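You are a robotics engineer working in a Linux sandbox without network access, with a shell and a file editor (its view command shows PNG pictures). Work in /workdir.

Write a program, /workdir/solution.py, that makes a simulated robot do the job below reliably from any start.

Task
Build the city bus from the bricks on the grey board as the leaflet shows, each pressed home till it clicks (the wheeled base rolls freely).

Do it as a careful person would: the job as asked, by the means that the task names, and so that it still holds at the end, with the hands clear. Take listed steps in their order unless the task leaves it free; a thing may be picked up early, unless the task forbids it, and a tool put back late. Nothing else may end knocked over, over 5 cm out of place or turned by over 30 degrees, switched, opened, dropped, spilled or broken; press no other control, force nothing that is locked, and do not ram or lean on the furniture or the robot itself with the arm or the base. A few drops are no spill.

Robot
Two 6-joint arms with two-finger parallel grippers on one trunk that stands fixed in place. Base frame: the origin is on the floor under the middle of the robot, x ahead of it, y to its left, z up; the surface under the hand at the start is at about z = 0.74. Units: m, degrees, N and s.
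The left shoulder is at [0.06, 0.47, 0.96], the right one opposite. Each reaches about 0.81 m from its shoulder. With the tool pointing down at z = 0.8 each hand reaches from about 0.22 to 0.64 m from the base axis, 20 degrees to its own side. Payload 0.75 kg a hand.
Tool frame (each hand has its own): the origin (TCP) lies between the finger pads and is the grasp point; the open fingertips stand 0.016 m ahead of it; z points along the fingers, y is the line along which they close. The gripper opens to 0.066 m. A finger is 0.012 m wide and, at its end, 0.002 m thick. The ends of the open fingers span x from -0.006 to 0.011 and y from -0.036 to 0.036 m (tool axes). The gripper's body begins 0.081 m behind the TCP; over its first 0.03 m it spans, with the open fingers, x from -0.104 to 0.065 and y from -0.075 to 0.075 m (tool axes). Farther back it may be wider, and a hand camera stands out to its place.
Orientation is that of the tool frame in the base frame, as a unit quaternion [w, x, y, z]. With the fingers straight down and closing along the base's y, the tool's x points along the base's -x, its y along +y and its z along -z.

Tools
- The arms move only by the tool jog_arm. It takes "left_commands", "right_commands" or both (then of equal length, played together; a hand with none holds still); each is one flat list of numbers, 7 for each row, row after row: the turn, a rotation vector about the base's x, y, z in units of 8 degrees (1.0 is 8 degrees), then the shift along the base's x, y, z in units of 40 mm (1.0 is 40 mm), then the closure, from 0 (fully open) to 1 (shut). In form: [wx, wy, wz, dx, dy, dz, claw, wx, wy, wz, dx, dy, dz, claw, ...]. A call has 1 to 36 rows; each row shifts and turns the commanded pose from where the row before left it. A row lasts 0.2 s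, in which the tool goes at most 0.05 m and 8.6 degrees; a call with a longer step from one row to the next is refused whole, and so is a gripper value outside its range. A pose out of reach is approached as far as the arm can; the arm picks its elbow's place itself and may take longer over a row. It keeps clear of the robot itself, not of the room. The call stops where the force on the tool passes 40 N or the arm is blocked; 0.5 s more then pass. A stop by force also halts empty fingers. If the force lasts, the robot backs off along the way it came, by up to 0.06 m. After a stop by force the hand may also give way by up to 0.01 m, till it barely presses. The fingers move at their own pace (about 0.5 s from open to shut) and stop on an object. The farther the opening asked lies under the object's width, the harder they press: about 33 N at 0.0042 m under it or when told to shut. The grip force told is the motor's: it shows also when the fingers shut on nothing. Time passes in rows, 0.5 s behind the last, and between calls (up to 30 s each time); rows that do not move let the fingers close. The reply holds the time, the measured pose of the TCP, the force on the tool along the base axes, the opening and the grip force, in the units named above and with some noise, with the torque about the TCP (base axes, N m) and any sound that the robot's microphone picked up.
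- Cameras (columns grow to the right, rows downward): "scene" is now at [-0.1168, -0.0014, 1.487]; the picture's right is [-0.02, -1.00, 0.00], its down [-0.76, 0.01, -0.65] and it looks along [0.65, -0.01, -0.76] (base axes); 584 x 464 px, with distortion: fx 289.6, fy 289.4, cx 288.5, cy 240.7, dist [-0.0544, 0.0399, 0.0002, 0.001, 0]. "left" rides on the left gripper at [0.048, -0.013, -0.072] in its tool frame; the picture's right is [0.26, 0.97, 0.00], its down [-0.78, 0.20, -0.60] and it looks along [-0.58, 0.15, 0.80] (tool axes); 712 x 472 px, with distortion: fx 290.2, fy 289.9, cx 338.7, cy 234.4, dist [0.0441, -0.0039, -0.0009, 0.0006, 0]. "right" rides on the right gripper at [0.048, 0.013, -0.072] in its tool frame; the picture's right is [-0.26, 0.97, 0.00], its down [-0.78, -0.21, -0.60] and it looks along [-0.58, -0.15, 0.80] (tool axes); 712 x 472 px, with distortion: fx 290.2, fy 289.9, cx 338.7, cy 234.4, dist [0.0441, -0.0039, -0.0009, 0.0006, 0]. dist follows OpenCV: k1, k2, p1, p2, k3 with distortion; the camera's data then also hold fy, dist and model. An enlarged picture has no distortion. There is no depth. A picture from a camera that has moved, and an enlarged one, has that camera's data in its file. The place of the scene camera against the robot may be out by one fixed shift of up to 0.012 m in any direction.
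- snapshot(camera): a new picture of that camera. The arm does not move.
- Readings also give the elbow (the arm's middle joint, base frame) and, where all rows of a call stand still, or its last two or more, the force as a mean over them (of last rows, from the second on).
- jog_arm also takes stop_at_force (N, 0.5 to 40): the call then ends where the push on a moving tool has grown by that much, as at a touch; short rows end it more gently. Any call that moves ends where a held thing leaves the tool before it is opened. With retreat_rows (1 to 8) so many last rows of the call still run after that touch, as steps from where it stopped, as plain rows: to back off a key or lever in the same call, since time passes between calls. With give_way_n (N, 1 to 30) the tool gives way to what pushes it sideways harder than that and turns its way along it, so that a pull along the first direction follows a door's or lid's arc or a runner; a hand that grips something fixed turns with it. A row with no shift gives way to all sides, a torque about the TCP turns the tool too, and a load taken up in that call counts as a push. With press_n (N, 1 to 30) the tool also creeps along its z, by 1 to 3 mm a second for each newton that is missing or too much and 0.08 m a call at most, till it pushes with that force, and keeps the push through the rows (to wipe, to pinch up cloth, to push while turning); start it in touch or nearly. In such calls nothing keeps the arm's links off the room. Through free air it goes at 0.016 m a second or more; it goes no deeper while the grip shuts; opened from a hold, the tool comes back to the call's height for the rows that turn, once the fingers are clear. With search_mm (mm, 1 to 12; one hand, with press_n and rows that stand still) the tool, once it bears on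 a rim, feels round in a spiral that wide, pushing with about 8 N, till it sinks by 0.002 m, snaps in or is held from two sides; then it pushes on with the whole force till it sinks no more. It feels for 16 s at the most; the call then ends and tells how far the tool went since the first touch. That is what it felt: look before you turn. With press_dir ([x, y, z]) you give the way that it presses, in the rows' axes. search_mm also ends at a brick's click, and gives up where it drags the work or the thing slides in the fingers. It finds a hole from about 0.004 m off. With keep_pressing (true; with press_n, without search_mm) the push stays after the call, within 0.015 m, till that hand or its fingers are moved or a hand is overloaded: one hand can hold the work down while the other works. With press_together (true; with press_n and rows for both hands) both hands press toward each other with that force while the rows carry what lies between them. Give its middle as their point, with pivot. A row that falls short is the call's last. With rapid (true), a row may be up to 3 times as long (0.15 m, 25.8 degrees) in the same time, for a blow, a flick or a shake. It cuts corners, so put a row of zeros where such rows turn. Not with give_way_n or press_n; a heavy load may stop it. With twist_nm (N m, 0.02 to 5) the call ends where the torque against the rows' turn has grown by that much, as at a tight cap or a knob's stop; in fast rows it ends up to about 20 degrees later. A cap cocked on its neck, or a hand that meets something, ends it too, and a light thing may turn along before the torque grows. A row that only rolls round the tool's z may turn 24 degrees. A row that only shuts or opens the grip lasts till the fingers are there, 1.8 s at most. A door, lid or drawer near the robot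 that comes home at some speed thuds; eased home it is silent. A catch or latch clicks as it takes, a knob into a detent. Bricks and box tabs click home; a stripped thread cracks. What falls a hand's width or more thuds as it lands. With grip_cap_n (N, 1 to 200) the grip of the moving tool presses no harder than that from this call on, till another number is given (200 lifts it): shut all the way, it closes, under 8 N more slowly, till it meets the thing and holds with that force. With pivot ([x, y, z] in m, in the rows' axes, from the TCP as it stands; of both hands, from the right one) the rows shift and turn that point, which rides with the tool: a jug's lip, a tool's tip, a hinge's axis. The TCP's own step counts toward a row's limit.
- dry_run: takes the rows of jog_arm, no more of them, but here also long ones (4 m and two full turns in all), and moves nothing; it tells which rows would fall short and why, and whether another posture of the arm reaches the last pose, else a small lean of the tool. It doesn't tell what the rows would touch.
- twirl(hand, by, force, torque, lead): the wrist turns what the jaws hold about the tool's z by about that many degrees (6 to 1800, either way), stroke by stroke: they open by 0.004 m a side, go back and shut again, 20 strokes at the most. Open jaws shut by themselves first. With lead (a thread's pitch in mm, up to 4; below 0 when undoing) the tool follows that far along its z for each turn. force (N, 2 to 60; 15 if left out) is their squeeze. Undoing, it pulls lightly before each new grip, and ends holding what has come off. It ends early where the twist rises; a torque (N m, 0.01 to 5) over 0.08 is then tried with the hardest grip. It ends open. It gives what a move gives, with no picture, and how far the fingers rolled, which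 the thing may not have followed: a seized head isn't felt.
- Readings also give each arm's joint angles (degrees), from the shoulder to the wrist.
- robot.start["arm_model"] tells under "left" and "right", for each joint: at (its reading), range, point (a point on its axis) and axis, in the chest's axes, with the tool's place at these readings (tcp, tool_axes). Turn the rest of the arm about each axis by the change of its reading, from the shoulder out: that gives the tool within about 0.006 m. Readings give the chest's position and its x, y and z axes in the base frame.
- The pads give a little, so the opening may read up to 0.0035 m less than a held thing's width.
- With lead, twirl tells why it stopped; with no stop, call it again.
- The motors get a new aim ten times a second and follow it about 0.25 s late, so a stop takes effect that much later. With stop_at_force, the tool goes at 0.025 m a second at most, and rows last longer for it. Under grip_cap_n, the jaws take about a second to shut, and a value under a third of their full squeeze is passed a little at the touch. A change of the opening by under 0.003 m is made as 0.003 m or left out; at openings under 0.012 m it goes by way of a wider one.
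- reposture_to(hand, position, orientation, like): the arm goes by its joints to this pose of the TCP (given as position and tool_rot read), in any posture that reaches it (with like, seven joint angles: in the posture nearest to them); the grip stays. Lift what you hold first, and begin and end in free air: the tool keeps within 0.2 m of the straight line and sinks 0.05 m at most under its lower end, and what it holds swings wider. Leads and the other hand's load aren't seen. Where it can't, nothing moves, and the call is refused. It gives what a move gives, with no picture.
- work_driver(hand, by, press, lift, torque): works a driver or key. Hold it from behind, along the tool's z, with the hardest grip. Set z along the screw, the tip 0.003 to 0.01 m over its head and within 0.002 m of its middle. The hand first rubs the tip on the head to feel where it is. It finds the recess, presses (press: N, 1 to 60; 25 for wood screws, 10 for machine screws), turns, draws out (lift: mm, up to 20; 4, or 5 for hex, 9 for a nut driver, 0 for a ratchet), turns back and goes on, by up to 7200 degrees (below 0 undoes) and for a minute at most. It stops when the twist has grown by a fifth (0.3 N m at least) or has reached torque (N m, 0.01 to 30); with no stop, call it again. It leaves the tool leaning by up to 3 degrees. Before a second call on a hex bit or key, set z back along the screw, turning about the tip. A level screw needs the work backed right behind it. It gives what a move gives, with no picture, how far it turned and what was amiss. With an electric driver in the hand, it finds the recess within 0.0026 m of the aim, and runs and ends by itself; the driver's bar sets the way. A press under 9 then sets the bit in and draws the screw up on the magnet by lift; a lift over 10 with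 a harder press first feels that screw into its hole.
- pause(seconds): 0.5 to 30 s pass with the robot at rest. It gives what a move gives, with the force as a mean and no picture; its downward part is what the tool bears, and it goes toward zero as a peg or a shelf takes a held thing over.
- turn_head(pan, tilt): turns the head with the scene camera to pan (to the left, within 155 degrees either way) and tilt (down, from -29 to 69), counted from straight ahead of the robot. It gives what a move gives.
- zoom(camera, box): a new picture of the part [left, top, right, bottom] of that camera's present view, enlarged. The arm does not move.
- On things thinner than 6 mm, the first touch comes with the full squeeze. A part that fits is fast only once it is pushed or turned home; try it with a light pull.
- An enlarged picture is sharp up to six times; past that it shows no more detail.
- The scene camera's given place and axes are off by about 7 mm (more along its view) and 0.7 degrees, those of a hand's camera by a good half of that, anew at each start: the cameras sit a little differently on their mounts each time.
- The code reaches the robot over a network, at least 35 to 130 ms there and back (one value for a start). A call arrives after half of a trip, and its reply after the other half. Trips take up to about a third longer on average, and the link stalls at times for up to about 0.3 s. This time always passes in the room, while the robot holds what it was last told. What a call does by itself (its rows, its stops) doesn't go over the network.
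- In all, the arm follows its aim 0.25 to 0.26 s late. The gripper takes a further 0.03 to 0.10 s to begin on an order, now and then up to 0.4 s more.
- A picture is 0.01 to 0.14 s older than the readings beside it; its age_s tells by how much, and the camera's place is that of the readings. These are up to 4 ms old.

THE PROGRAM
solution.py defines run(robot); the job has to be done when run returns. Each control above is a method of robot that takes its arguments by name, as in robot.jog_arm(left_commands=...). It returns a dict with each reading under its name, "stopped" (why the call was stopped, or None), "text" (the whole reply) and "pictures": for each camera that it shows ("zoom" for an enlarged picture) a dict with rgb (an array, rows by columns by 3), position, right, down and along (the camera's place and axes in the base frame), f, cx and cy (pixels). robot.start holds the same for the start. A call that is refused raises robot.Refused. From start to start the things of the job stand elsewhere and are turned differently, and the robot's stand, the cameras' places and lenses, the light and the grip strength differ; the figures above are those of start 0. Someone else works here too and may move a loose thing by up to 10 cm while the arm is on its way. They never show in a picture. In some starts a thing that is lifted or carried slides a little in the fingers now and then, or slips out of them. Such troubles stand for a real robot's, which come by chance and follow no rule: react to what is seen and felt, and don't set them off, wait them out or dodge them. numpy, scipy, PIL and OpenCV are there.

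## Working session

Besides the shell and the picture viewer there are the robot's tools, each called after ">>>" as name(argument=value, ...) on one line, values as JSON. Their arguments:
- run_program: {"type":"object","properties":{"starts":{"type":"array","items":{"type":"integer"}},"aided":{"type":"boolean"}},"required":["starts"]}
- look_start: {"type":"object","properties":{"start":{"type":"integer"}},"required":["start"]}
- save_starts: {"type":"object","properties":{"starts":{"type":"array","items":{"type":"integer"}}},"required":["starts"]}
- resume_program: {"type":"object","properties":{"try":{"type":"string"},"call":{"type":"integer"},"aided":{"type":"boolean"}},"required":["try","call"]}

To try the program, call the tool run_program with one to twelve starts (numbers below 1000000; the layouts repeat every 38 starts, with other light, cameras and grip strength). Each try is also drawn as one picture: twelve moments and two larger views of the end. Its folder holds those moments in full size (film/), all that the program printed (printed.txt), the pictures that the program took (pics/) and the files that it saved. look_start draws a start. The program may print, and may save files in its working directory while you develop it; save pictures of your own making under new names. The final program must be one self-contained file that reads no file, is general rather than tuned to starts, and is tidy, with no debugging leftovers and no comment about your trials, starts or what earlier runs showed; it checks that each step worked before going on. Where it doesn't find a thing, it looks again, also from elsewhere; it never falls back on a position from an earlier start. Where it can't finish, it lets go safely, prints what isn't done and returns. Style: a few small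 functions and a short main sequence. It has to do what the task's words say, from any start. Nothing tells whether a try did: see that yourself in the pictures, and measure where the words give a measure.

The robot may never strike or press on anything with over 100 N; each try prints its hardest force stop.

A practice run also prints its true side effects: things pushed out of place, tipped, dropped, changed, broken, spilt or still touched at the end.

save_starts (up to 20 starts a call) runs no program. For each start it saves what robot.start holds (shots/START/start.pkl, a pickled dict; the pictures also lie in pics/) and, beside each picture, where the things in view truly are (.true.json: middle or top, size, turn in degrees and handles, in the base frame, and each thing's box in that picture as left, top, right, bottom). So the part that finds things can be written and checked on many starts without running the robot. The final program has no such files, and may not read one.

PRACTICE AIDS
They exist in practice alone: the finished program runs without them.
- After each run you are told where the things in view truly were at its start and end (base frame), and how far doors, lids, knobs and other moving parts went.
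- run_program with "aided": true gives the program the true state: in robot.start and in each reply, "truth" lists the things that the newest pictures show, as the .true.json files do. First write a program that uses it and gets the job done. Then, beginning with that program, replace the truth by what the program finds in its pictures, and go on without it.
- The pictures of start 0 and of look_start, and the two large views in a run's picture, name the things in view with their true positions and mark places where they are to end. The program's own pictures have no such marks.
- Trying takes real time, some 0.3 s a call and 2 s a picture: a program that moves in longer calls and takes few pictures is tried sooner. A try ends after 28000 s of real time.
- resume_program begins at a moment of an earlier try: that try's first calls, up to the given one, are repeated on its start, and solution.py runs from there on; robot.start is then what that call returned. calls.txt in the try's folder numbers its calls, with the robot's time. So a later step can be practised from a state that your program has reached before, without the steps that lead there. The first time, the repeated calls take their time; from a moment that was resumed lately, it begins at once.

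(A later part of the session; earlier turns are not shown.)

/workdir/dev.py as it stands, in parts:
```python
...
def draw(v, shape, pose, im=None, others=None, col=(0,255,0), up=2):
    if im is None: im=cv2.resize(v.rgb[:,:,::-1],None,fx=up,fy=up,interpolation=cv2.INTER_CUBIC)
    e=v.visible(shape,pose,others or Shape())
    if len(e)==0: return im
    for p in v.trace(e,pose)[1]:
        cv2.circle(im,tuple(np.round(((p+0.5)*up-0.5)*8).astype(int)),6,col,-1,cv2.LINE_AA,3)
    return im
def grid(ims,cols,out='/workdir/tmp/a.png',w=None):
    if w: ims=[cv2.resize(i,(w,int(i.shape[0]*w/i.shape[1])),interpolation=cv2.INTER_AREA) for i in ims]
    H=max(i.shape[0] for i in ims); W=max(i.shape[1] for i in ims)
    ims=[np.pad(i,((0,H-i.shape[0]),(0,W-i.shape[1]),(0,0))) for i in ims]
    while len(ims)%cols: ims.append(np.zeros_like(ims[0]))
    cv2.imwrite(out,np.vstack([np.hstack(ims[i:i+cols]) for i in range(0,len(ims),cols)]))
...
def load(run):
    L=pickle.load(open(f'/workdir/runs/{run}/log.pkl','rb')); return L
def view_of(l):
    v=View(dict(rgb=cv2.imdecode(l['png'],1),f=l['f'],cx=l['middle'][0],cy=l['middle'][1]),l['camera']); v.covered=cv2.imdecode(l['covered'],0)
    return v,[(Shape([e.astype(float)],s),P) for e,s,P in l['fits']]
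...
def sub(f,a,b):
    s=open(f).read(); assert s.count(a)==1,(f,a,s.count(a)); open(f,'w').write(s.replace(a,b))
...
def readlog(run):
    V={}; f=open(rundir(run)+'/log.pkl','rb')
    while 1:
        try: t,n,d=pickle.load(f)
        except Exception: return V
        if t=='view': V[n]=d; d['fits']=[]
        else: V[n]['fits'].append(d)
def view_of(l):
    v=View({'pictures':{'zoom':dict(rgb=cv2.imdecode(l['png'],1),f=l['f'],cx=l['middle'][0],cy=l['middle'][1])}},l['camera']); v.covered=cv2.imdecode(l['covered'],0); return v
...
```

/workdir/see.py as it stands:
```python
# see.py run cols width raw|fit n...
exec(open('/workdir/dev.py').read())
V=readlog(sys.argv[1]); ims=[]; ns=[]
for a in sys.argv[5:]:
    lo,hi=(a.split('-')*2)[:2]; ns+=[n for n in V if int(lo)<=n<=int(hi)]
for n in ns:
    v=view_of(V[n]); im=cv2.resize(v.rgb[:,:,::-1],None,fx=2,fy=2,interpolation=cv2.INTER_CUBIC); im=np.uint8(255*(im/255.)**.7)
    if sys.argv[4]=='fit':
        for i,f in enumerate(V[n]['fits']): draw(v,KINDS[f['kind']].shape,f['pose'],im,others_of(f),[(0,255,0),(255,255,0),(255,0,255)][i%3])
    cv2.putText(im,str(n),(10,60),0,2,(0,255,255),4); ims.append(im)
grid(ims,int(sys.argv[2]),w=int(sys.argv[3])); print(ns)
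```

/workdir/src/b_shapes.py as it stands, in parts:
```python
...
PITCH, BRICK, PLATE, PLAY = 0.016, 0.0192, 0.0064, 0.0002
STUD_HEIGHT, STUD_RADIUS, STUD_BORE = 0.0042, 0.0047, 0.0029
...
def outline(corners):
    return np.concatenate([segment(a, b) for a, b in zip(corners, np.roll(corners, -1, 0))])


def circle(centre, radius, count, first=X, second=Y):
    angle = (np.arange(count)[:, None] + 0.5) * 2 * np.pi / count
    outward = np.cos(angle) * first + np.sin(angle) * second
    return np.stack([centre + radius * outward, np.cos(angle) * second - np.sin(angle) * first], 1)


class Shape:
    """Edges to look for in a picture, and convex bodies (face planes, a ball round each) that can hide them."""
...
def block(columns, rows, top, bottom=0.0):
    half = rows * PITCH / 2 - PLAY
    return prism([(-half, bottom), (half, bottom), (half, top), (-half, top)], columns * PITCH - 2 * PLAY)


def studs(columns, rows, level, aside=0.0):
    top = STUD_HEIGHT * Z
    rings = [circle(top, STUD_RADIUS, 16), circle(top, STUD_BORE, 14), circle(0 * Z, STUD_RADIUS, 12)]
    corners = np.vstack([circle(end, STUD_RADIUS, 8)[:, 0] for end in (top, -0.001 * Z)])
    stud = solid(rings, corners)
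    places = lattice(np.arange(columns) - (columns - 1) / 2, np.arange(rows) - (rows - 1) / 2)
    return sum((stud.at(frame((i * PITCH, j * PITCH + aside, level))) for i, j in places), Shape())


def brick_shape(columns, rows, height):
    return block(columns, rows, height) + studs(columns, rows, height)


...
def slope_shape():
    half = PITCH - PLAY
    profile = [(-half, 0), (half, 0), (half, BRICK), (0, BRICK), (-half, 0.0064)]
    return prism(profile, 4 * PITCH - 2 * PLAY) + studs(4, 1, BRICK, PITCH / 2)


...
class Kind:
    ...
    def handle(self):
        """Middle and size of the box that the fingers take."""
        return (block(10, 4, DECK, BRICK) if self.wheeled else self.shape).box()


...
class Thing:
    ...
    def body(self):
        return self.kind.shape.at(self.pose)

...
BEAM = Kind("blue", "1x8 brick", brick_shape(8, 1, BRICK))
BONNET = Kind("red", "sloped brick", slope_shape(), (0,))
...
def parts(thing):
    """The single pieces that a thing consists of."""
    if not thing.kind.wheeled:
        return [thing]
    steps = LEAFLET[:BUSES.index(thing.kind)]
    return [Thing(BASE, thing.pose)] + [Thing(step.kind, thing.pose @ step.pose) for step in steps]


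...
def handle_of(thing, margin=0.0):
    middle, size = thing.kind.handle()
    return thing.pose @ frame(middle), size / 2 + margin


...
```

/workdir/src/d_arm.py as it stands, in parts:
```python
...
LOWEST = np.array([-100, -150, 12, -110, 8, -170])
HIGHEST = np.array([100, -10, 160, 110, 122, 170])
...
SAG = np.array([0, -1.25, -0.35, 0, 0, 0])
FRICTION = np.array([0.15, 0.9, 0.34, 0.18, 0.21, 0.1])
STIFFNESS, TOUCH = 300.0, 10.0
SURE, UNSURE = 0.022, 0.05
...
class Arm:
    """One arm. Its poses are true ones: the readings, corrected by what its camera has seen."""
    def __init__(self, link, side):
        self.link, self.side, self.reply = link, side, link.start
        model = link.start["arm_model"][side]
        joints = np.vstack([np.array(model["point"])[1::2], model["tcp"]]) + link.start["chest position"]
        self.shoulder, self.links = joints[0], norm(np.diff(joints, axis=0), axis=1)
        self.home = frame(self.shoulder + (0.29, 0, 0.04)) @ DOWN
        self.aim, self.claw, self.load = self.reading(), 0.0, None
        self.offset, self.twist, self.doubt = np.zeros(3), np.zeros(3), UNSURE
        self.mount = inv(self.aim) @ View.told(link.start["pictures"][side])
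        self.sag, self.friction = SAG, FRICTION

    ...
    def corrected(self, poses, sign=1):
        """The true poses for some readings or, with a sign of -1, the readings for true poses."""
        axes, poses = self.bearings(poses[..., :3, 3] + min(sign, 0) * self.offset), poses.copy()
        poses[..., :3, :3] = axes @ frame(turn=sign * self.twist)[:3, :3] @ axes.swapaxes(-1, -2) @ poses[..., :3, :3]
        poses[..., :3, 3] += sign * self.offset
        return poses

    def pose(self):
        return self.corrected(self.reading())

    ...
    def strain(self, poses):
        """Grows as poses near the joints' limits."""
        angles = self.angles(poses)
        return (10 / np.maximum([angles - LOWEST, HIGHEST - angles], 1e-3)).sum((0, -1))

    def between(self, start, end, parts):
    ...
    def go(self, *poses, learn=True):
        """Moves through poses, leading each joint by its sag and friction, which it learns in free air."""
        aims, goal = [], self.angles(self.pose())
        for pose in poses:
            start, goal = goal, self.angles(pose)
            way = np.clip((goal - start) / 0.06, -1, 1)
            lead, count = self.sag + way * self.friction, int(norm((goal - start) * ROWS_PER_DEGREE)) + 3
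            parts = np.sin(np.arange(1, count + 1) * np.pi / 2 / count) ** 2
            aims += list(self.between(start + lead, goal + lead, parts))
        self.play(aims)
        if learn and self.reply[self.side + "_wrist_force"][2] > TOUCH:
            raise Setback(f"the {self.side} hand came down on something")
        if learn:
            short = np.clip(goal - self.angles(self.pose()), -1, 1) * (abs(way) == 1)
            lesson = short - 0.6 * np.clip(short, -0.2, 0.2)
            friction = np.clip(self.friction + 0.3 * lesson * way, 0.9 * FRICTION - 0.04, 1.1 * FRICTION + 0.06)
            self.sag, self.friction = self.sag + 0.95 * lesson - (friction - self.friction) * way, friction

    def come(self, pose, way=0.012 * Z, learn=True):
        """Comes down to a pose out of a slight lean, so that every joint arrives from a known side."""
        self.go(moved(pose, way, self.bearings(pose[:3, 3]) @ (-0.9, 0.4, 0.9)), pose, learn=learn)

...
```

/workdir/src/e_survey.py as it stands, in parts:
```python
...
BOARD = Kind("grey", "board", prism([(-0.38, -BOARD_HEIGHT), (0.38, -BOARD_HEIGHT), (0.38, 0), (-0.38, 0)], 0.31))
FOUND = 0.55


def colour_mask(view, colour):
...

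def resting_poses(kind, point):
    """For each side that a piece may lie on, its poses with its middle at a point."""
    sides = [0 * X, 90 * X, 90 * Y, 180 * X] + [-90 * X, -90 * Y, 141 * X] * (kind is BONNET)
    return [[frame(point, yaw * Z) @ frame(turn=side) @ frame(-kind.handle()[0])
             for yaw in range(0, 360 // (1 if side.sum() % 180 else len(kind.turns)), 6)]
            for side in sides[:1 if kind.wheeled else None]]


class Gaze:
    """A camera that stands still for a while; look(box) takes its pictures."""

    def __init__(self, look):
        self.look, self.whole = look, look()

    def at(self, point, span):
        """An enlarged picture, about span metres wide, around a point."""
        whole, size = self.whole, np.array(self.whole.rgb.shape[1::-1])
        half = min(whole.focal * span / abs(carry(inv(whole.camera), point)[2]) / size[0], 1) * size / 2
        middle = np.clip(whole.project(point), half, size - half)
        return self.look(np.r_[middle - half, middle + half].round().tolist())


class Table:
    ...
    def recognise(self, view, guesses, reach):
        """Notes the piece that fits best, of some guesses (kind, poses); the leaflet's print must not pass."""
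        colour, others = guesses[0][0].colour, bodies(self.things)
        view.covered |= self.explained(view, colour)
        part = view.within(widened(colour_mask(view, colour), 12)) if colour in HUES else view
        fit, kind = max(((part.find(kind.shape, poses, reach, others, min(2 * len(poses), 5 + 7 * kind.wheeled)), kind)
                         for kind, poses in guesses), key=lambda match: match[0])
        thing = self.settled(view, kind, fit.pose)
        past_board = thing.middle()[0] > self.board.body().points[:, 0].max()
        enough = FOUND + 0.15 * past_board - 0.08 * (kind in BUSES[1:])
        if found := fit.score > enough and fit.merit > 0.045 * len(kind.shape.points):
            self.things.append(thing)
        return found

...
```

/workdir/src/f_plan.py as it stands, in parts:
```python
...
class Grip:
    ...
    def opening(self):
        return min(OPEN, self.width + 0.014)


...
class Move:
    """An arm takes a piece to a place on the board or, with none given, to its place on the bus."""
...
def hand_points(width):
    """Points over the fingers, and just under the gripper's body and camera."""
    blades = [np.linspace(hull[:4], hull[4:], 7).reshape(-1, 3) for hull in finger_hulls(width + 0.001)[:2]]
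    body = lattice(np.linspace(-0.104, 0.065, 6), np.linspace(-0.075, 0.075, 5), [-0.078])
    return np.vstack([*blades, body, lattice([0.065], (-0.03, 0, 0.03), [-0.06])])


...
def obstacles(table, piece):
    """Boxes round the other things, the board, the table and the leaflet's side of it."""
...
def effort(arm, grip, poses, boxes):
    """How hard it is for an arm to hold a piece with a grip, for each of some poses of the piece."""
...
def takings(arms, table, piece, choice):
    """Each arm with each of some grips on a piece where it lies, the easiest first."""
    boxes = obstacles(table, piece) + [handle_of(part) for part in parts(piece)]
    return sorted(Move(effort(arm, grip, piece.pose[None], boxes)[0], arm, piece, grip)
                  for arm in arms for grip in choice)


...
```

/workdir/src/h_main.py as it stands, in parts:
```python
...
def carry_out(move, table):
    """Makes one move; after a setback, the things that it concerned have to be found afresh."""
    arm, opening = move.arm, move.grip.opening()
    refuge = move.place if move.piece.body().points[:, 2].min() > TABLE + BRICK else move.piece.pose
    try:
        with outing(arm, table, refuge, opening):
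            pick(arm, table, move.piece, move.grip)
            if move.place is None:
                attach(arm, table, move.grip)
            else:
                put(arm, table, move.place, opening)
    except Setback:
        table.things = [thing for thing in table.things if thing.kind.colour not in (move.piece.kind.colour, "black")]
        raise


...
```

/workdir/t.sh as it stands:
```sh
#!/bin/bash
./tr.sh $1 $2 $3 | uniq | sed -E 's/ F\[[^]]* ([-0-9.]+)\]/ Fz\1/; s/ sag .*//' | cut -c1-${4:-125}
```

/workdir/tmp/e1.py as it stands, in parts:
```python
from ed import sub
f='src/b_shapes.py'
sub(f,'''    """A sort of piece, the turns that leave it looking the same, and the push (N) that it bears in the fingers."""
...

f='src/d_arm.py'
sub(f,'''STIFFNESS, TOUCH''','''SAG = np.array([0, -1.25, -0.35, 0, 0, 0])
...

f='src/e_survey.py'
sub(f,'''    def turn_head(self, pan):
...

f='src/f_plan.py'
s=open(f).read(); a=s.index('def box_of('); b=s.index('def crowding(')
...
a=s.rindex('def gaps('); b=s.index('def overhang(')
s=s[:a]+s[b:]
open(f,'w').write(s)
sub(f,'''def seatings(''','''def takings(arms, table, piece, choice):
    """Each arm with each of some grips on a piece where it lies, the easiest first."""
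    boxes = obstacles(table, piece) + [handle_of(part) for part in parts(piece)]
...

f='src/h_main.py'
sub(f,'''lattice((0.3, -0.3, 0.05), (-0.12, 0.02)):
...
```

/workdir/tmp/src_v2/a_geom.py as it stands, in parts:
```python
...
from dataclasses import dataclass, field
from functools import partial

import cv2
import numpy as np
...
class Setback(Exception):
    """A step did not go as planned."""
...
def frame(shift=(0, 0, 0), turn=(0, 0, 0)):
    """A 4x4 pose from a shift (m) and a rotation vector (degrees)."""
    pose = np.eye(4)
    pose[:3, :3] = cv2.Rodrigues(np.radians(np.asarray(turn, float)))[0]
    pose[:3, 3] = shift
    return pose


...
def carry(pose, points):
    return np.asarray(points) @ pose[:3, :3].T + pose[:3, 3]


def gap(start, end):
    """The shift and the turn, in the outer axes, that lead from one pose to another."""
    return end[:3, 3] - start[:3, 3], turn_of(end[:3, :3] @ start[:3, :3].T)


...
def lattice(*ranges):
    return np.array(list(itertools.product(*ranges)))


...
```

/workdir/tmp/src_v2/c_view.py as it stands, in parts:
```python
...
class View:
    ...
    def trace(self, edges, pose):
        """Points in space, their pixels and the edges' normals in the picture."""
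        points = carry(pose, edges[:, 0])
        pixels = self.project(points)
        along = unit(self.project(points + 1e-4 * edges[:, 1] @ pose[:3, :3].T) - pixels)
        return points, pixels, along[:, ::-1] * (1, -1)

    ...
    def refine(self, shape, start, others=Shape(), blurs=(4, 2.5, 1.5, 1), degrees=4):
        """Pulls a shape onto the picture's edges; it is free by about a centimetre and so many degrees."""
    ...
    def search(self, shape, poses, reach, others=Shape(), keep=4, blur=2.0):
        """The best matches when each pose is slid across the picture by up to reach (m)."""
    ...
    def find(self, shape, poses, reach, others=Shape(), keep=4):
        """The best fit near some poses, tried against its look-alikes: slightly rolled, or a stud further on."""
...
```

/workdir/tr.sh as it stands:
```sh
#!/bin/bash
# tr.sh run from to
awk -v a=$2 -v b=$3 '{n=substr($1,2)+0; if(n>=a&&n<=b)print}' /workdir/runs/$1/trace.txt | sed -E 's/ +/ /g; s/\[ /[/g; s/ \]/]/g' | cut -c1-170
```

```bash
cd /workdir && cat > tmp/t23.py <<'E'
exec(open('dev.py').read())
import re
D=pickle.load(open('runs/017_start19/dry.pkl','rb'))
class R: start=pickle.load(open('shots/19/start.pkl','rb'))
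A={h:Arm(R,h) for h in('right','left')}; print(A['left'].links)
print(Counter(re.sub(r'[-0-9.]+','#',t)[:110] for *_,t in D).most_common(6))
rows=[]
for s,P,q,t in D:
    w=carry(P,-A[s].links[2]*Z); hp=carry(P,hand_points(.05))
    rows.append((w[0],abs(w[1]),w[2],hp[:,0].min(),t!='every row is in reach',*q))
rows=np.array(rows); np.set_printoptions(precision=3)
print(rows[rows[:,4]>0][:14])
print(rows[np.argsort(rows[:,0])][:14,:6]); print(rows[np.argsort(rows[:,3])][:6,:6])
E
python tmp/t23.py
```

```text
[0.31 0.3  0.2 ]
[('every row is in reach', 649), ("left hand would fall short: row # (row #: the arm would meet the robot's body; short by # m and # degrees; no ", 16), ("right hand would fall short: row # (row #: the arm would meet the robot's body; short by # m and # degrees; no", 15), ("right hand would fall short: row #, # (row #: the arm would meet the robot's body; short by # m and # degrees;", 12), ("left hand would fall short: row #, # (row #: the arm would meet the robot's body; short by # m and # degrees; ", 5), ("left hand would fall short: row #, #, # (row #: the arm would meet the robot's body; short by # m and # degree", 1)]
[[   0.195    0.09     0.908    0.123    1.      76.419  -11.998   34.561  -15.132  115.234  -18.342]
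 [   0.098    0.036    0.933    0.065    1.      84.976  -39.816   87.769  -63.918   38.105  -69.362]
 [   0.208    0.093    0.96     0.081    1.     -75.242  -15.976   32.288    0.      73.688  135.484]
 [   0.209    0.08     0.993    0.127    1.     -69.087  -50.199   92.473   11.38    86.414   13.129]
 [   0.13     0.052    0.968    0.147    1.     -80.498  -46.222   91.265   60.564   61.504   53.446]
 [   0.157    0.078    0.968    0.109    1.     -79.995  -23.89    46.497   33.165  105.416   41.244]
 [   0.243    0.429    0.933    0.158    1.     -12.632  -61.943  143.489  -88.692   39.439  166.783]
 [   0.247    0.006    0.968    0.11     1.      68.075  -34.908   68.797   22.405   46.131  -67.681]
 [   0.17     0.223    0.908    0.111    1.     -65.948  -51.145  126.048   39.477   61.087   12.484]
 [   0.166    0.104    0.968    0.104    1.     -73.895  -51.555  102.11    31.61    39.764   76.809]
 [   0.262    0.411    0.96     0.148    1.      16.185  -68.173  139.461    0.      18.712 -155.061]
 [   0.205    0.48     0.98     0.095    1.      -3.9    -81.53   151.997    0.      19.533 -117.151]
 [   0.176    0.538    0.968    0.109    1.      30.47   -78.092  154.34   -98.815   12.67   -43.38 ]
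 [   0.211    0.101    0.968    0.133    1.     -75.148  -13.548   25.823   17.782   67.045  119.252]]
[[  0.072   0.014   0.968   0.123   0.     88.62 ]
 [  0.074   0.21    0.888   0.08    1.     86.953]
 [  0.097   0.152   0.933   0.102   1.     83.386]
 [  0.098   0.036   0.933   0.065   1.     84.976]
 [  0.105   0.357   0.913   0.093   1.     68.212]
 [  0.106   0.098   1.053   0.079   0.     82.93 ]
 [  0.107   0.103   0.908   0.087   1.    -82.69 ]
 [  0.116   0.467   1.053   0.133   0.     -3.475]
 [  0.123   0.065   1.028   0.127   0.    -83.241]
 [  0.124   0.06    1.028   0.137   0.    -83.121]
 [  0.125   0.226   0.933   0.107   1.     75.132]
 [  0.126   0.177   0.993   0.122   0.     77.35 ]
 [  0.13    0.052   0.968   0.147   1.    -80.498]
 [  0.132   0.295   1.028   0.149   0.     67.567]]
[[  0.098   0.036   0.933   0.065   1.     84.976]
 [  0.138   0.141   0.948   0.066   1.     76.716]
 [  0.106   0.098   1.053   0.079   0.     82.93 ]
 [  0.074   0.21    0.888   0.08    1.     86.953]
 [  0.208   0.093   0.96    0.081   1.    -75.242]
 [  0.207   0.144   1.1     0.081   0.     65.765]]
```

```bash
cd /workdir && python -c "
import cv2,glob
fs=sorted(glob.glob('runs/017_start19/film/*')); print(len(fs),fs[-3:])
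im=cv2.imread('runs/017_start19/film.png'); h=im.shape[0]; im=im[int(h*.58):]; cv2.imwrite('tmp/a.png',cv2.resize(im,None,fx=1100/im.shape[1],fy=1100/im.shape[1],interpolation=cv2.INTER_AREA))"
```

```text
12 ['runs/017_start19/film/09_81s.png', 'runs/017_start19/film/10_86s.png', 'runs/017_start19/film/11_98s.png']
```

View /workdir/tmp/a.png

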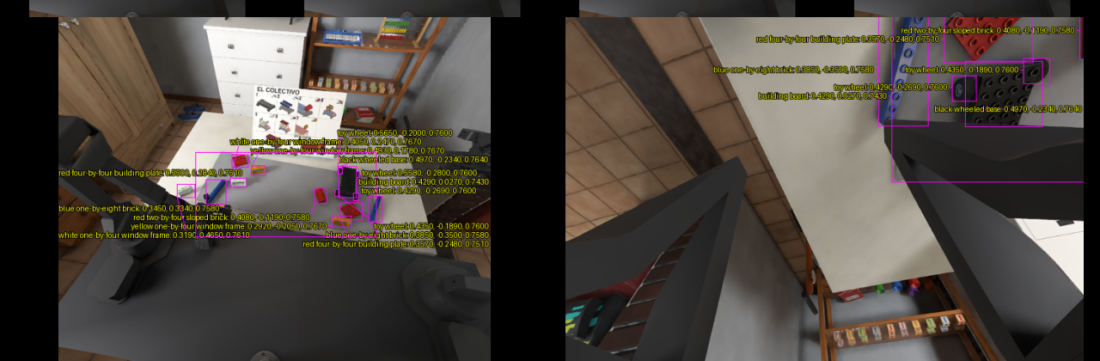

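```bash
cd /workdir && cat > tmp/t23.py <<'E'
exec(open('dev.py').read())
D=pickle.load(open('runs/017_start19/dry.pkl','rb'))
P=np.array([d[1] for d in D]); bad=np.array([d[3]!='every row is in reach' for d in D])
print(set(d[3][d[3].find(':',30):][:60] for d in D if 'body' not in d[3]))
res=[]
for zb in (-.11,-.14,-.17):
  for r in (0,.02,.035,.05):
   for xm in (-.06,-.08,-.104):
    pts=np.vstack([lattice(np.linspace(xm,.065,4),np.linspace(-.075,.075,4),(-.078,zb)),lattice((-r,r),(-r,r),(-.16,-.2))])
    W=np.array([carry(p,pts) for p in P])
    for b in np.arange(.8,.96,.01):
      for a in np.arange(.1,.22,.01):
        c=np.maximum(W[...,0]-a,W[...,2]-b).min(1); th=c[bad].max()
        if abs(th)<.005: res.append(((c[~bad]<th).sum(),zb,r,xm,round(a,2),round(b,2),round(th,4)))
res.sort(); print(*res[:8],sep='\n'); print([r for r in res if r[3]==-.104][:4])
W=np.array([carry(p,hand_points(.066)) for p in P])
for b in np.arange(.8,.96,.02):
    for a in np.arange(.1,.26,.005):
        c=np.maximum(W[...,0]-a,W[...,2]-b).min(1)
        if c[bad].max()<0: print('hand only',round(a,3),round(b,2),(c[~bad]<0).sum()); break
E
python tmp/t23.py
```

```text
{'h'}
(np.int64(49), -0.11, 0, -0.104, np.float64(0.17), np.float64(0.92), np.float64(-0.002))
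(np.int64(49), -0.11, 0.02, -0.104, np.float64(0.17), np.float64(0.92), np.float64(-0.002))
(np.int64(50), -0.11, 0, -0.08, np.float64(0.17), np.float64(0.92), np.float64(0.0015))
(np.int64(50), -0.11, 0, -0.08, np.float64(0.17), np.float64(0.93), np.float64(0.0015))
(np.int64(50), -0.11, 0.02, -0.08, np.float64(0.17), np.float64(0.92), np.float64(0.0015))
(np.int64(50), -0.11, 0.035, -0.104, np.float64(0.17), np.float64(0.92), np.float64(-0.002))
(np.int64(51), -0.17, 0, -0.104, np.float64(0.16), np.float64(0.92), np.float64(0.0013))
(np.int64(51), -0.17, 0.02, -0.104, np.float64(0.16), np.float64(0.92), np.float64(0.0013))
[(np.int64(49), -0.11, 0, -0.104, np.float64(0.17), np.float64(0.92), np.float64(-0.002)), (np.int64(49), -0.11, 0.02, -0.104, np.float64(0.17), np.float64(0.92), np.float64(-0.002)), (np.int64(50), -0.11, 0.035, -0.104, np.float64(0.17), np.float64(0.92), np.float64(-0.002)), (np.int64(51), -0.17, 0, -0.104, np.float64(0.16), np.float64(0.92), np.float64(0.0013))]
hand only 0.195 0.84 46
hand only 0.185 0.86 46
hand only 0.175 0.88 38
hand only 0.175 0.9 53
hand only 0.175 0.92 70
hand only 0.175 0.94 79
```

```bash
cd /workdir && ./t.sh 016_start12 171 200 170; python see.py 016_start12 3 640 fit 181-189
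```

```text
[171] fit black 0.68/653 [0.4 0.6 0.7][0.4 0.1 -0.]
[171] survey missing [] clicks 1 steps 1
[171] MOVE step 1 right the blue 1x8 brick cost 9 at [428.4 -125.8 746.][0. -0. 165.2] to None w16 bother 0.0 t644 cpu148
[171] pick
[172] GO [0.5 0.4 -1.] [0.1 -0.3 0.3] Fz1.5 w29.9
[173] fit blue 0.70/144 [8. 1.4 7.6][4.7 -7.9 -0.4]
[173] anchor [-16.1 -0.4 -4.1] [-3.2 -2.1 3.8] q [41. -41. 62. 2. 67. 58.]
[174] go [-0.9 -0.3 -1.7] [-0.2 0.1 0.3] Fz4.2 w29.9
[175] fit blue 0.68/132 [2.8 2.8 -1.4][3.9 -1.4 -0.4]
[176] go [0.9 0.5 -1.6] [0.1 -0. 0.1] Fz3.1 w29.9
[177] fit blue 0.66/132 [-0.3 1.1 -0.3][3.4 0.7 -0.1]
[178] go [-1.2 -0.7 -0.8] [0.1 0.4 -0.1] Fz3.5 w29.9
[179] fit blue 0.63/143 [0.3 -2.6 0.2][-7.7 -0.4 -0.2]
[180] go [-0.2 -0.3 -1.1] [-0. -0.2 0.2] Fz1.7 w29.9
[181] fit blue 0.68/139 [-0.3 1.2 0.5][3.3 -0.1 0.3]
[182] GO [0.4 1.2 2.] [-0.3 0. 0.1] Fz3.5 w29.9
[183] fit blue 0.66/130 [-0.1 1.7 -0.6][4.4 1.7 -0.3]
[184] grip 0 Fz6.2 w14.9 26.8
[184] anchor [-13.2 0.7 -2.1] [-0.2 -6.3 4.1] q [41. -29. 56. 3. 69. 58.]
[185] go [0. 0. -0.1] [0.1 0.2 0.] Fz-7.3 w14.9
[186] fit blue 0.65/116 [-0.1 -0.5 0.1][-0.2 0. -0.1]
[186] fit blue 0.65/117 [16. 0.5 15.5][-0.1 -89.8 6.]
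[186] attach
[187] GO [-1.1 -0.2 -0.5] [-0.1 0.2 -0.] Fz0. w14.9
[188] fit blue 0.64/113 [0.4 0.3 0.4][0.8 -0.5 0.]
[188] fit blue 0.64/113 [15.7 1.3 15.8][1.3 -90.3 6.]
[188] fit black 0.78/304 [6.9 -9.7 -3.3][-5. -2.8 1.]
[188] anchor [-16.5 -2.7 1.2] [-0.8 -4. 3.2] q [11. -32. 44. 1. 81. 106.]
[189] go [-0.3 1.2 0.8] [0.3 -0.2 0.1] Fz5.1 w14.9
[190] fit blue 0.63/109 [-0.2 0.2 -0.1][0.5 0.3 -0.]
[190] fit blue 0.63/109 [15.5 1.4 15.][1.1 -89.4 7.]
[190] fit black 0.77/279 [1.5 -0.3 0.5][-3.5 -2.3 -0.3]
[191] go [1.3 -0.2 1.8] [-0.2 -0.3 0.2] Fz5.1 w14.9
[192] fit blue 0.64/111 [0.2 0.1 -0.1][0.3 -0.7 -0.]
[192] fit blue 0.64/111 [15.7 1.5 15.4][1. -90.4 7.6]
[192] fit black 0.77/283 [-0.3 -0.4 0.5][-0. 0.2 0.1]
[193] GO [1.6 1.3 5.1] [-0.1 -0.3 0.3] Fz8.6 w14.8
[194] push 6 [0.1 -0. -0.1] Fz9.6 w14.8
[195] fit blue 0.62/104 [1. -0.3 0.2][-0.5 -2.9 0.5]
[195] fit blue 0.62/104 [15.5 1.3 16.3][0.2 -92.6 7.9]
[195] fit black 0.75/248 [3.8 0.4 -0.6][0.1 -0. 0.]
[195] misfit 3.2 [1.7 -1.6 6.8] [-0.9 -2.9 0.7] hold [-0.2 -1. 11.5][-3.6 -7.1 -179.7]
[196] push 0 [-0.6 -0.3 0.3] Fz-2.5 w14.8
[197] go [-0.5 1.3 0.5] [-0.2 0.2 -0.] Fz3.5 w14.8
[198] fit blue 0.63/108 [0.1 -0.1 0.][-0.2 -0.1 -0.]
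[198] fit blue 0.63/108 [15.3 1.2 15.4][0.2 -89.8 6.9]
[198] fit black 0.76/264 [-0.1 -0.1 0.2][-0.3 -0.1 -0.]
[199] GO [1.6 2.6 5.] [-0. -0.5 0.5] Fz10. w14.8
[200] push 6 [0. 0. 0.] Fz8.7 w14.8
[181, 183, 186, 188]
```

View /workdir/tmp/a.png

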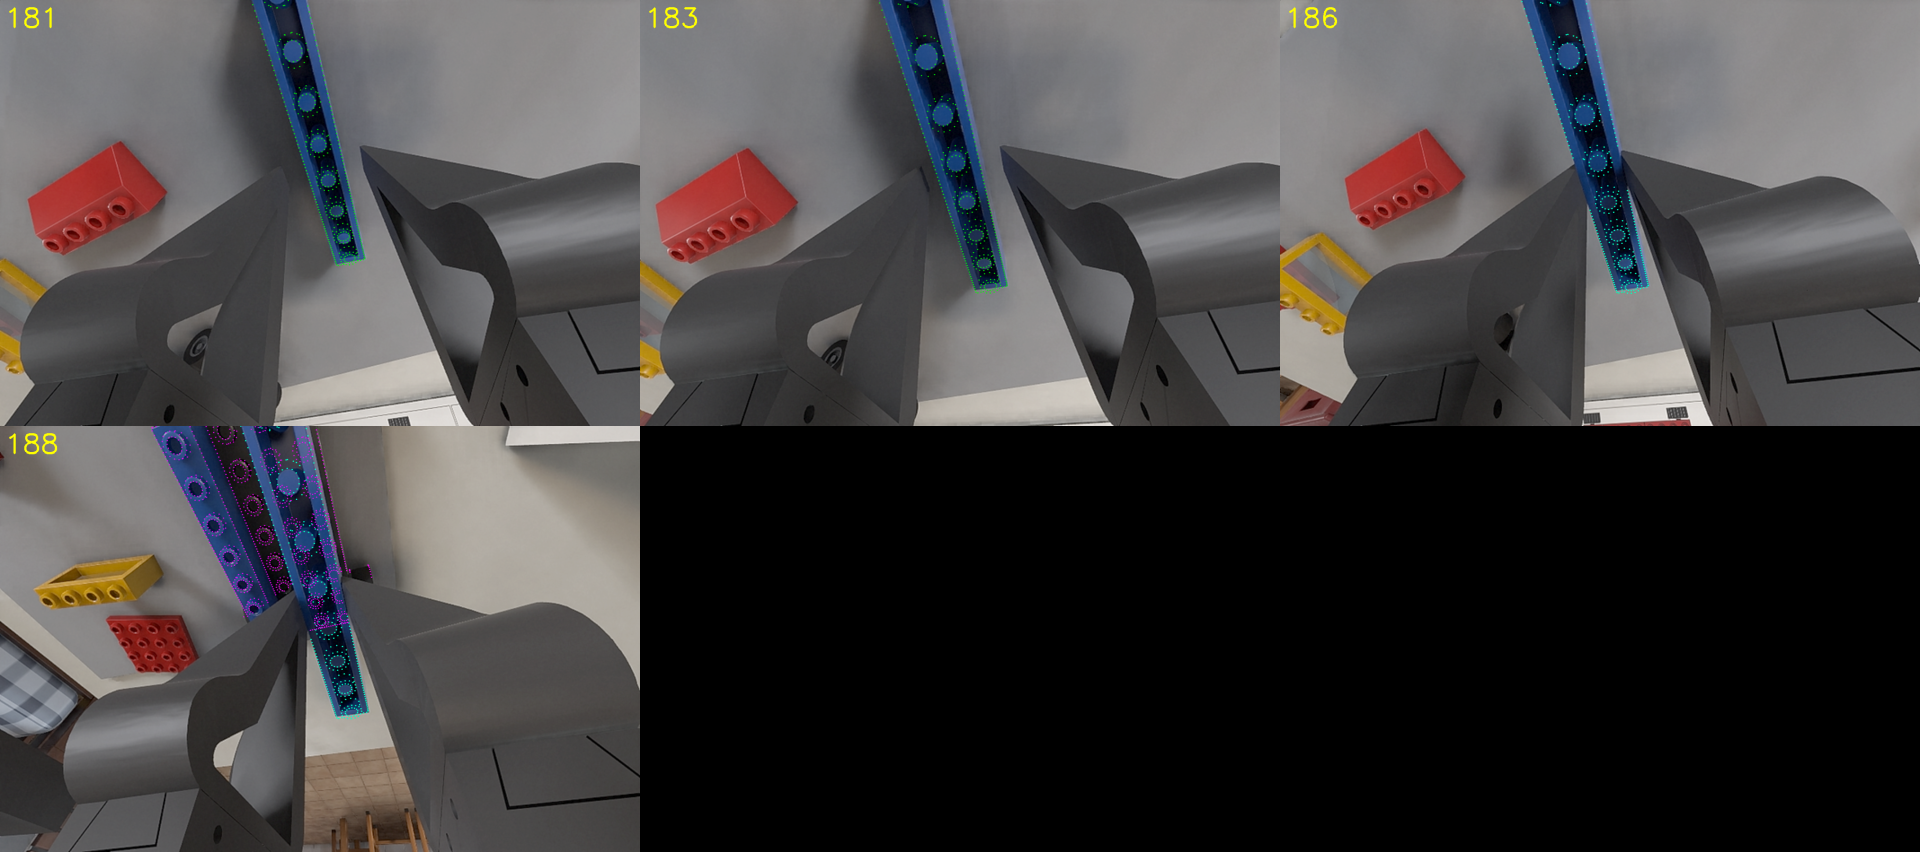

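```bash
cd /workdir && ./t.sh 016_start12 88 135 170 | grep -E "MOVE|blue|!!|grip" | cut -c1-170; python see.py 016_start12 3 600 raw 94 107 135
```

```text
[88] MOVE step 1 left the blue 1x8 brick cost 33 at [326.1 301.4 747.8][60.9 -81. -81.] to [411.9 -74.5 809.8][-1.1 -90. -1.1] w23 bother 3.0 t446 cpu115
[90] fit blue 0.86/269 [1.5 -1.3 -11.2][4.4 0.4 0.9]
[92] fit blue 0.86/190 [0.2 0.3 -0.8][0.1 0. 0.3]
[94] fit blue 0.84/163 [-0.8 -0.8 -0.4][-1. 0. 0.3]
[95] grip 0 Fz4.4 w22.5 26.6
[96] !! jog_arm stopped in row 5 (left hand): the held thing left the tool; the commanded pose is now the measured one None
[98] grip 16 Fz-6.7 w16.0 0.0
[107] fit blue 0.39/1 [-30.3 -24.9 52.6][-9.3 3.5 71.7]
[107] fit blue 0.72/135 [-2.6 -11.5 5.7][0.7 75.2 -0.4]
[107] fit blue 0.18/-67 [13. 30.3 -9.][17.6 -2.7 -2.6]
[107] fit blue 0.72/96 [-32.6 20.3 -52.1][-12. -7. -69.9]
[107] MOVE step 1 left the blue 1x8 brick cost 30 at [307.1 304.6 747.8][75.7 58.3 58.3] to [427.7 -44.8 809.8][-1.1 -90. -1.1] w23 bother 3.0 t502 cpu136
[109] fit blue 0.59/104 [4.3 -2.2 1.1][0.2 0.8 -1.2]
[111] fit blue 0.61/63 [0. 2.6 0.9][1. -0.2 1.3]
[113] fit blue 0.61/68 [-0.1 0.3 0.][0.3 0. 0.5]
[115] fit blue 0.57/65 [0.2 -0.4 -0.3][2.5 -0.1 -0.1]
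[116] grip 0 Fz3.8 w22.7 27.3
[118] fit blue 0.69/47 [-0.5 0.3 3.4][-0.1 -1.8 -0.1]
[122] fit blue 0.59/39 [-0.1 0.3 0.][-0.1 0.1 -0.5]
[122] fit blue 0.59/52 [27.4 29.6 -1.8][-5. -1.5 -90.7]
[126] grip 37 Fz-1. w37.6 0.1
[134] fit blue 0.71/184 [-6.5 2.9 3.6][-0.8 -0.8 -0.3]
[135] MOVE step 1 right the blue 1x8 brick cost 24 at [424. -42.5 809.7][-1.9 -90. -1.9] to [428.8 -134.9 746.][-0. -0. 163.6] w16 bother 2.0 t571 cpu141
[94, 107, 135]
```

View /workdir/tmp/a.png

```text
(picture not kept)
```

```bash
cd /workdir && cat > tmp/e2.py <<'E'
from ed import sub
f='src/b_shapes.py'
sub(f,'''def brick_shape(columns, rows, height):
    return block(columns, rows, height) + studs(columns, rows, height)
''','''def hollow(columns, rows):
    """The inner rim of an underside and the posts in it."""
    rim = np.array([(1, 1, 0), (1, -1, 0), (-1, -1, 0), (-1, 1, 0)]) * (grid(columns, rows).max(0) + STUD_RADIUS)
    radius = PITCH / 2 * np.sqrt(min(rows, 2)) - STUD_RADIUS
    return Shape([outline(rim)] + [circle(place, radius, 18) for place in grid(columns - 1, max(rows - 1, 1))])


def brick_shape(columns, rows, height):
    return block(columns, rows, height) + studs(columns, rows, height) + hollow(columns, rows)
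''')
sub(f,'''def studs(columns''','''def grid(columns, rows):
    return PITCH * (lattice(range(columns), range(rows), [0]) - ((columns - 1) / 2, (rows - 1) / 2, 0))


def studs(columns''')
sub(f,'''    places = lattice(np.arange(columns) - (columns - 1) / 2, np.arange(rows) - (rows - 1) / 2)
    return sum((stud.at(frame((i * PITCH, j * PITCH + aside, level))) for i, j in places), Shape())
''','''    return sum((stud.at(frame(place + (0, aside, level))) for place in grid(columns, rows)), Shape())
''')
sub(f,'studs(4, 1, BRICK, PITCH / 2)','studs(4, 1, BRICK, PITCH / 2) + hollow(4, 2)')
s=open(f).read().replace('grid(','stud_places('); open(f,'w').write(s)

f='src/d_arm.py'
sub(f,'''STIFFNESS, TOUCH''','''BODY_FRONT, BODY_TOP = 0.175, 0.92
GRIPPER_CORNERS = lattice((-0.104, 0.065), (-0.075, 0.075), [-0.078], [1]).T
STIFFNESS, TOUCH''')
sub(f,'''        """Grows as poses near the joints' limits."""
        angles = self.angles(poses)
        return (10 / np.maximum([angles - LOWEST, HIGHEST - angles], 1e-3)).sum((0, -1))
''','''        """Grows as poses near the joints' limits or the robot's own body."""
        angles, corners = self.angles(poses), self.corrected(poses, -1) @ GRIPPER_CORNERS
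        room = np.maximum(corners[..., 0, :] - BODY_FRONT, corners[..., 2, :] - BODY_TOP).min(-1)
        cramp = 50 * np.exp(-room / 0.005)
        return cramp + (10 / np.maximum([angles - LOWEST, HIGHEST - angles], 1e-3)).sum((0, -1))
''')
sub(f,'self.sag, self.friction = SAG, FRICTION','self.sag, self.friction, self.mishaps = SAG, FRICTION, []')
s=open(f).read(); a=s.index('        if learn and self.reply'); b=s.index('    def come(')
s=s[:a]+'''        if norm(gap(self.pose(), poses[-1])[0]) > 0.035:
            raise Setback(f"the {self.side} arm falls short of its aim")
        if learn:
            self.learn(goal - self.angles(self.pose()), way)

    def learn(self, short, way):
        """Corrects the leads, within narrow bounds, by how far the joints that moved fell short."""
        if self.reply[self.side + "_wrist_force"][2] > TOUCH:
            raise Setback(f"the {self.side} hand came down on something")
        lesson = (np.clip(short, -1, 1) - 0.6 * np.clip(short, -0.2, 0.2)) * (abs(way) == 1)
        friction = np.clip(self.friction + 0.3 * lesson * way, 0.9 * FRICTION - 0.04, 1.1 * FRICTION + 0.06)
        self.sag = np.clip(self.sag + 0.95 * lesson - (friction - self.friction) * way, SAG - 1, SAG + 1)
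        self.friction = friction

'''+s[b:]
open(f,'w').write(s)

f='src/e_survey.py'
s=open(f).read(); a=s.index('def resting_poses('); b=s.index('class Gaze')
s=s[:a]+'''def resting_poses(kind, point):
    """For each side that a piece may lie on and each quarter that it may face, poses with its middle at a point."""
    sides = [0 * X, 90 * X, 90 * Y, 180 * X] + [-90 * X, -90 * Y, 141 * X] * (kind is BONNET)
    return [[frame(point, yaw * Z) @ frame(turn=side) @ frame(-kind.handle()[0]) for yaw in range(first, first + 90, 6)]
            for side in sides[:1 if kind.wheeled else None]
            for first in range(0, 360 // (1 if side.sum() % 180 else len(kind.turns)), 90)]


'''+s[b:]
open(f,'w').write(s)
sub(f,'''        fit, kind = max(((part.find(kind.shape, poses, reach, others, min(2 * len(poses), 5 + 7 * kind.wheeled)), kind)
                         for kind, poses in guesses), key=lambda match: match[0])
''','''        matches = sorted(((part.refine(kind.shape, trial, others), kind) for kind, poses in guesses
                          for trial in part.search(kind.shape, poses, reach, others, 3) or poses[:1]), key=first)
        fit, kind = max(((part.find(kind.shape, [fit.pose], UNSURE, others, 0), kind) for fit, kind in matches[-3:]),
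                        key=first)
''')
s=open(f).read().replace('key=first','key=BY_FIT').replace('FOUND = 0.55\n','FOUND = 0.55\nBY_FIT = itemgetter(0)\n'); open(f,'w').write(s)
sub('src/a_geom.py','from functools import partial\n','from functools import partial\nfrom operator import itemgetter\n')

f='src/f_plan.py'
sub(f,'''    """Each arm with each of some grips on a piece where it lies, the easiest first."""
    boxes = obstacles(table, piece) + [handle_of(part) for part in parts(piece)]
    return sorted(Move(effort(arm, grip, piece.pose[None], boxes)[0], arm, piece, grip)
                  for arm in arms for grip in choice)
''','''    """Each arm with each of some grips on a piece, the easiest first; one that has gone wrong counts as harder."""
    def cost(arm, grip):
        repeats = sum(norm(arm.angles(piece.pose @ grip.pose) - angles) < 25 for angles in arm.mishaps)
        return effort(arm, grip, piece.pose[None], boxes)[0] + 5 * repeats ** 2

    boxes = obstacles(table, piece) + [handle_of(part) for part in parts(piece)]
    return sorted(Move(cost(arm, grip), arm, piece, grip) for arm in arms for grip in choice)
''')
f='src/h_main.py'
sub(f,'''    arm, opening = move.arm, move.grip.opening()
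''','''    arm, opening, angles = move.arm, move.grip.opening(), move.arm.angles(move.piece.pose @ move.grip.pose)
''')
sub(f,'''    except Setback:
        table.things =''','''    except Setback:
        arm.mishaps.append(angles)
        table.things =''')
E
python tmp/e2.py && ./mk.sh && cat > tmp/t24.py <<'E'
exec(open('dev.py').read())
D=pickle.load(open('runs/017_start19/dry.pkl','rb'))
class R: start=pickle.load(open('shots/19/start.pkl','rb'))
A={h:Arm(R,h) for h in('right','left')}
print('bad strains',np.sort([A[s].strain(P) for s,P,q,t in D if 'short' in t])[:8],'good>40:',sum(A[s].strain(P)>40 for s,P,q,t in D if 'short' not in t))
V=readlog('016_start12'); ims=[]
for n in (183,173):
    v=view_of(V[n]); P=V[n]['fits'][0]['pose']; Q=P@frame(.0234*Z,180*X)
    f=max(v.find(BEAM.shape,[Q@frame(d*X)],.01) for d in(-.008,.008)); print(f.score,f.merit,V[n]['fits'][0]['merit'])
    im=draw(v,BEAM.shape,f.pose,up=3); ims.append(im[0:950,700:1400])
grid(ims,2)
import re
print(np.array([[float(x) for x in m.split()] for r in glob.glob('runs/016_start[012]/trace.txt')+glob.glob('runs/016_start1[01]/trace.txt') for m in re.findall(r'sag \[([^]]*)\]',open(r).read())]).T.__sub__(SAG[:,None]).__abs__().max(1))
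E
python tmp/t24.py
```

```text
1410 solution.py
bad strains [  70.54   76.61   76.78  204.76  207.99  733.44  734.34 1241.06] good>40: 61
0.9266083 239.23810371888555 129.8667742229938
0.9147321 266.7418589772426 143.9257983151112
[0.1  0.75 0.65 0.4  0.6  0.5 ]
```

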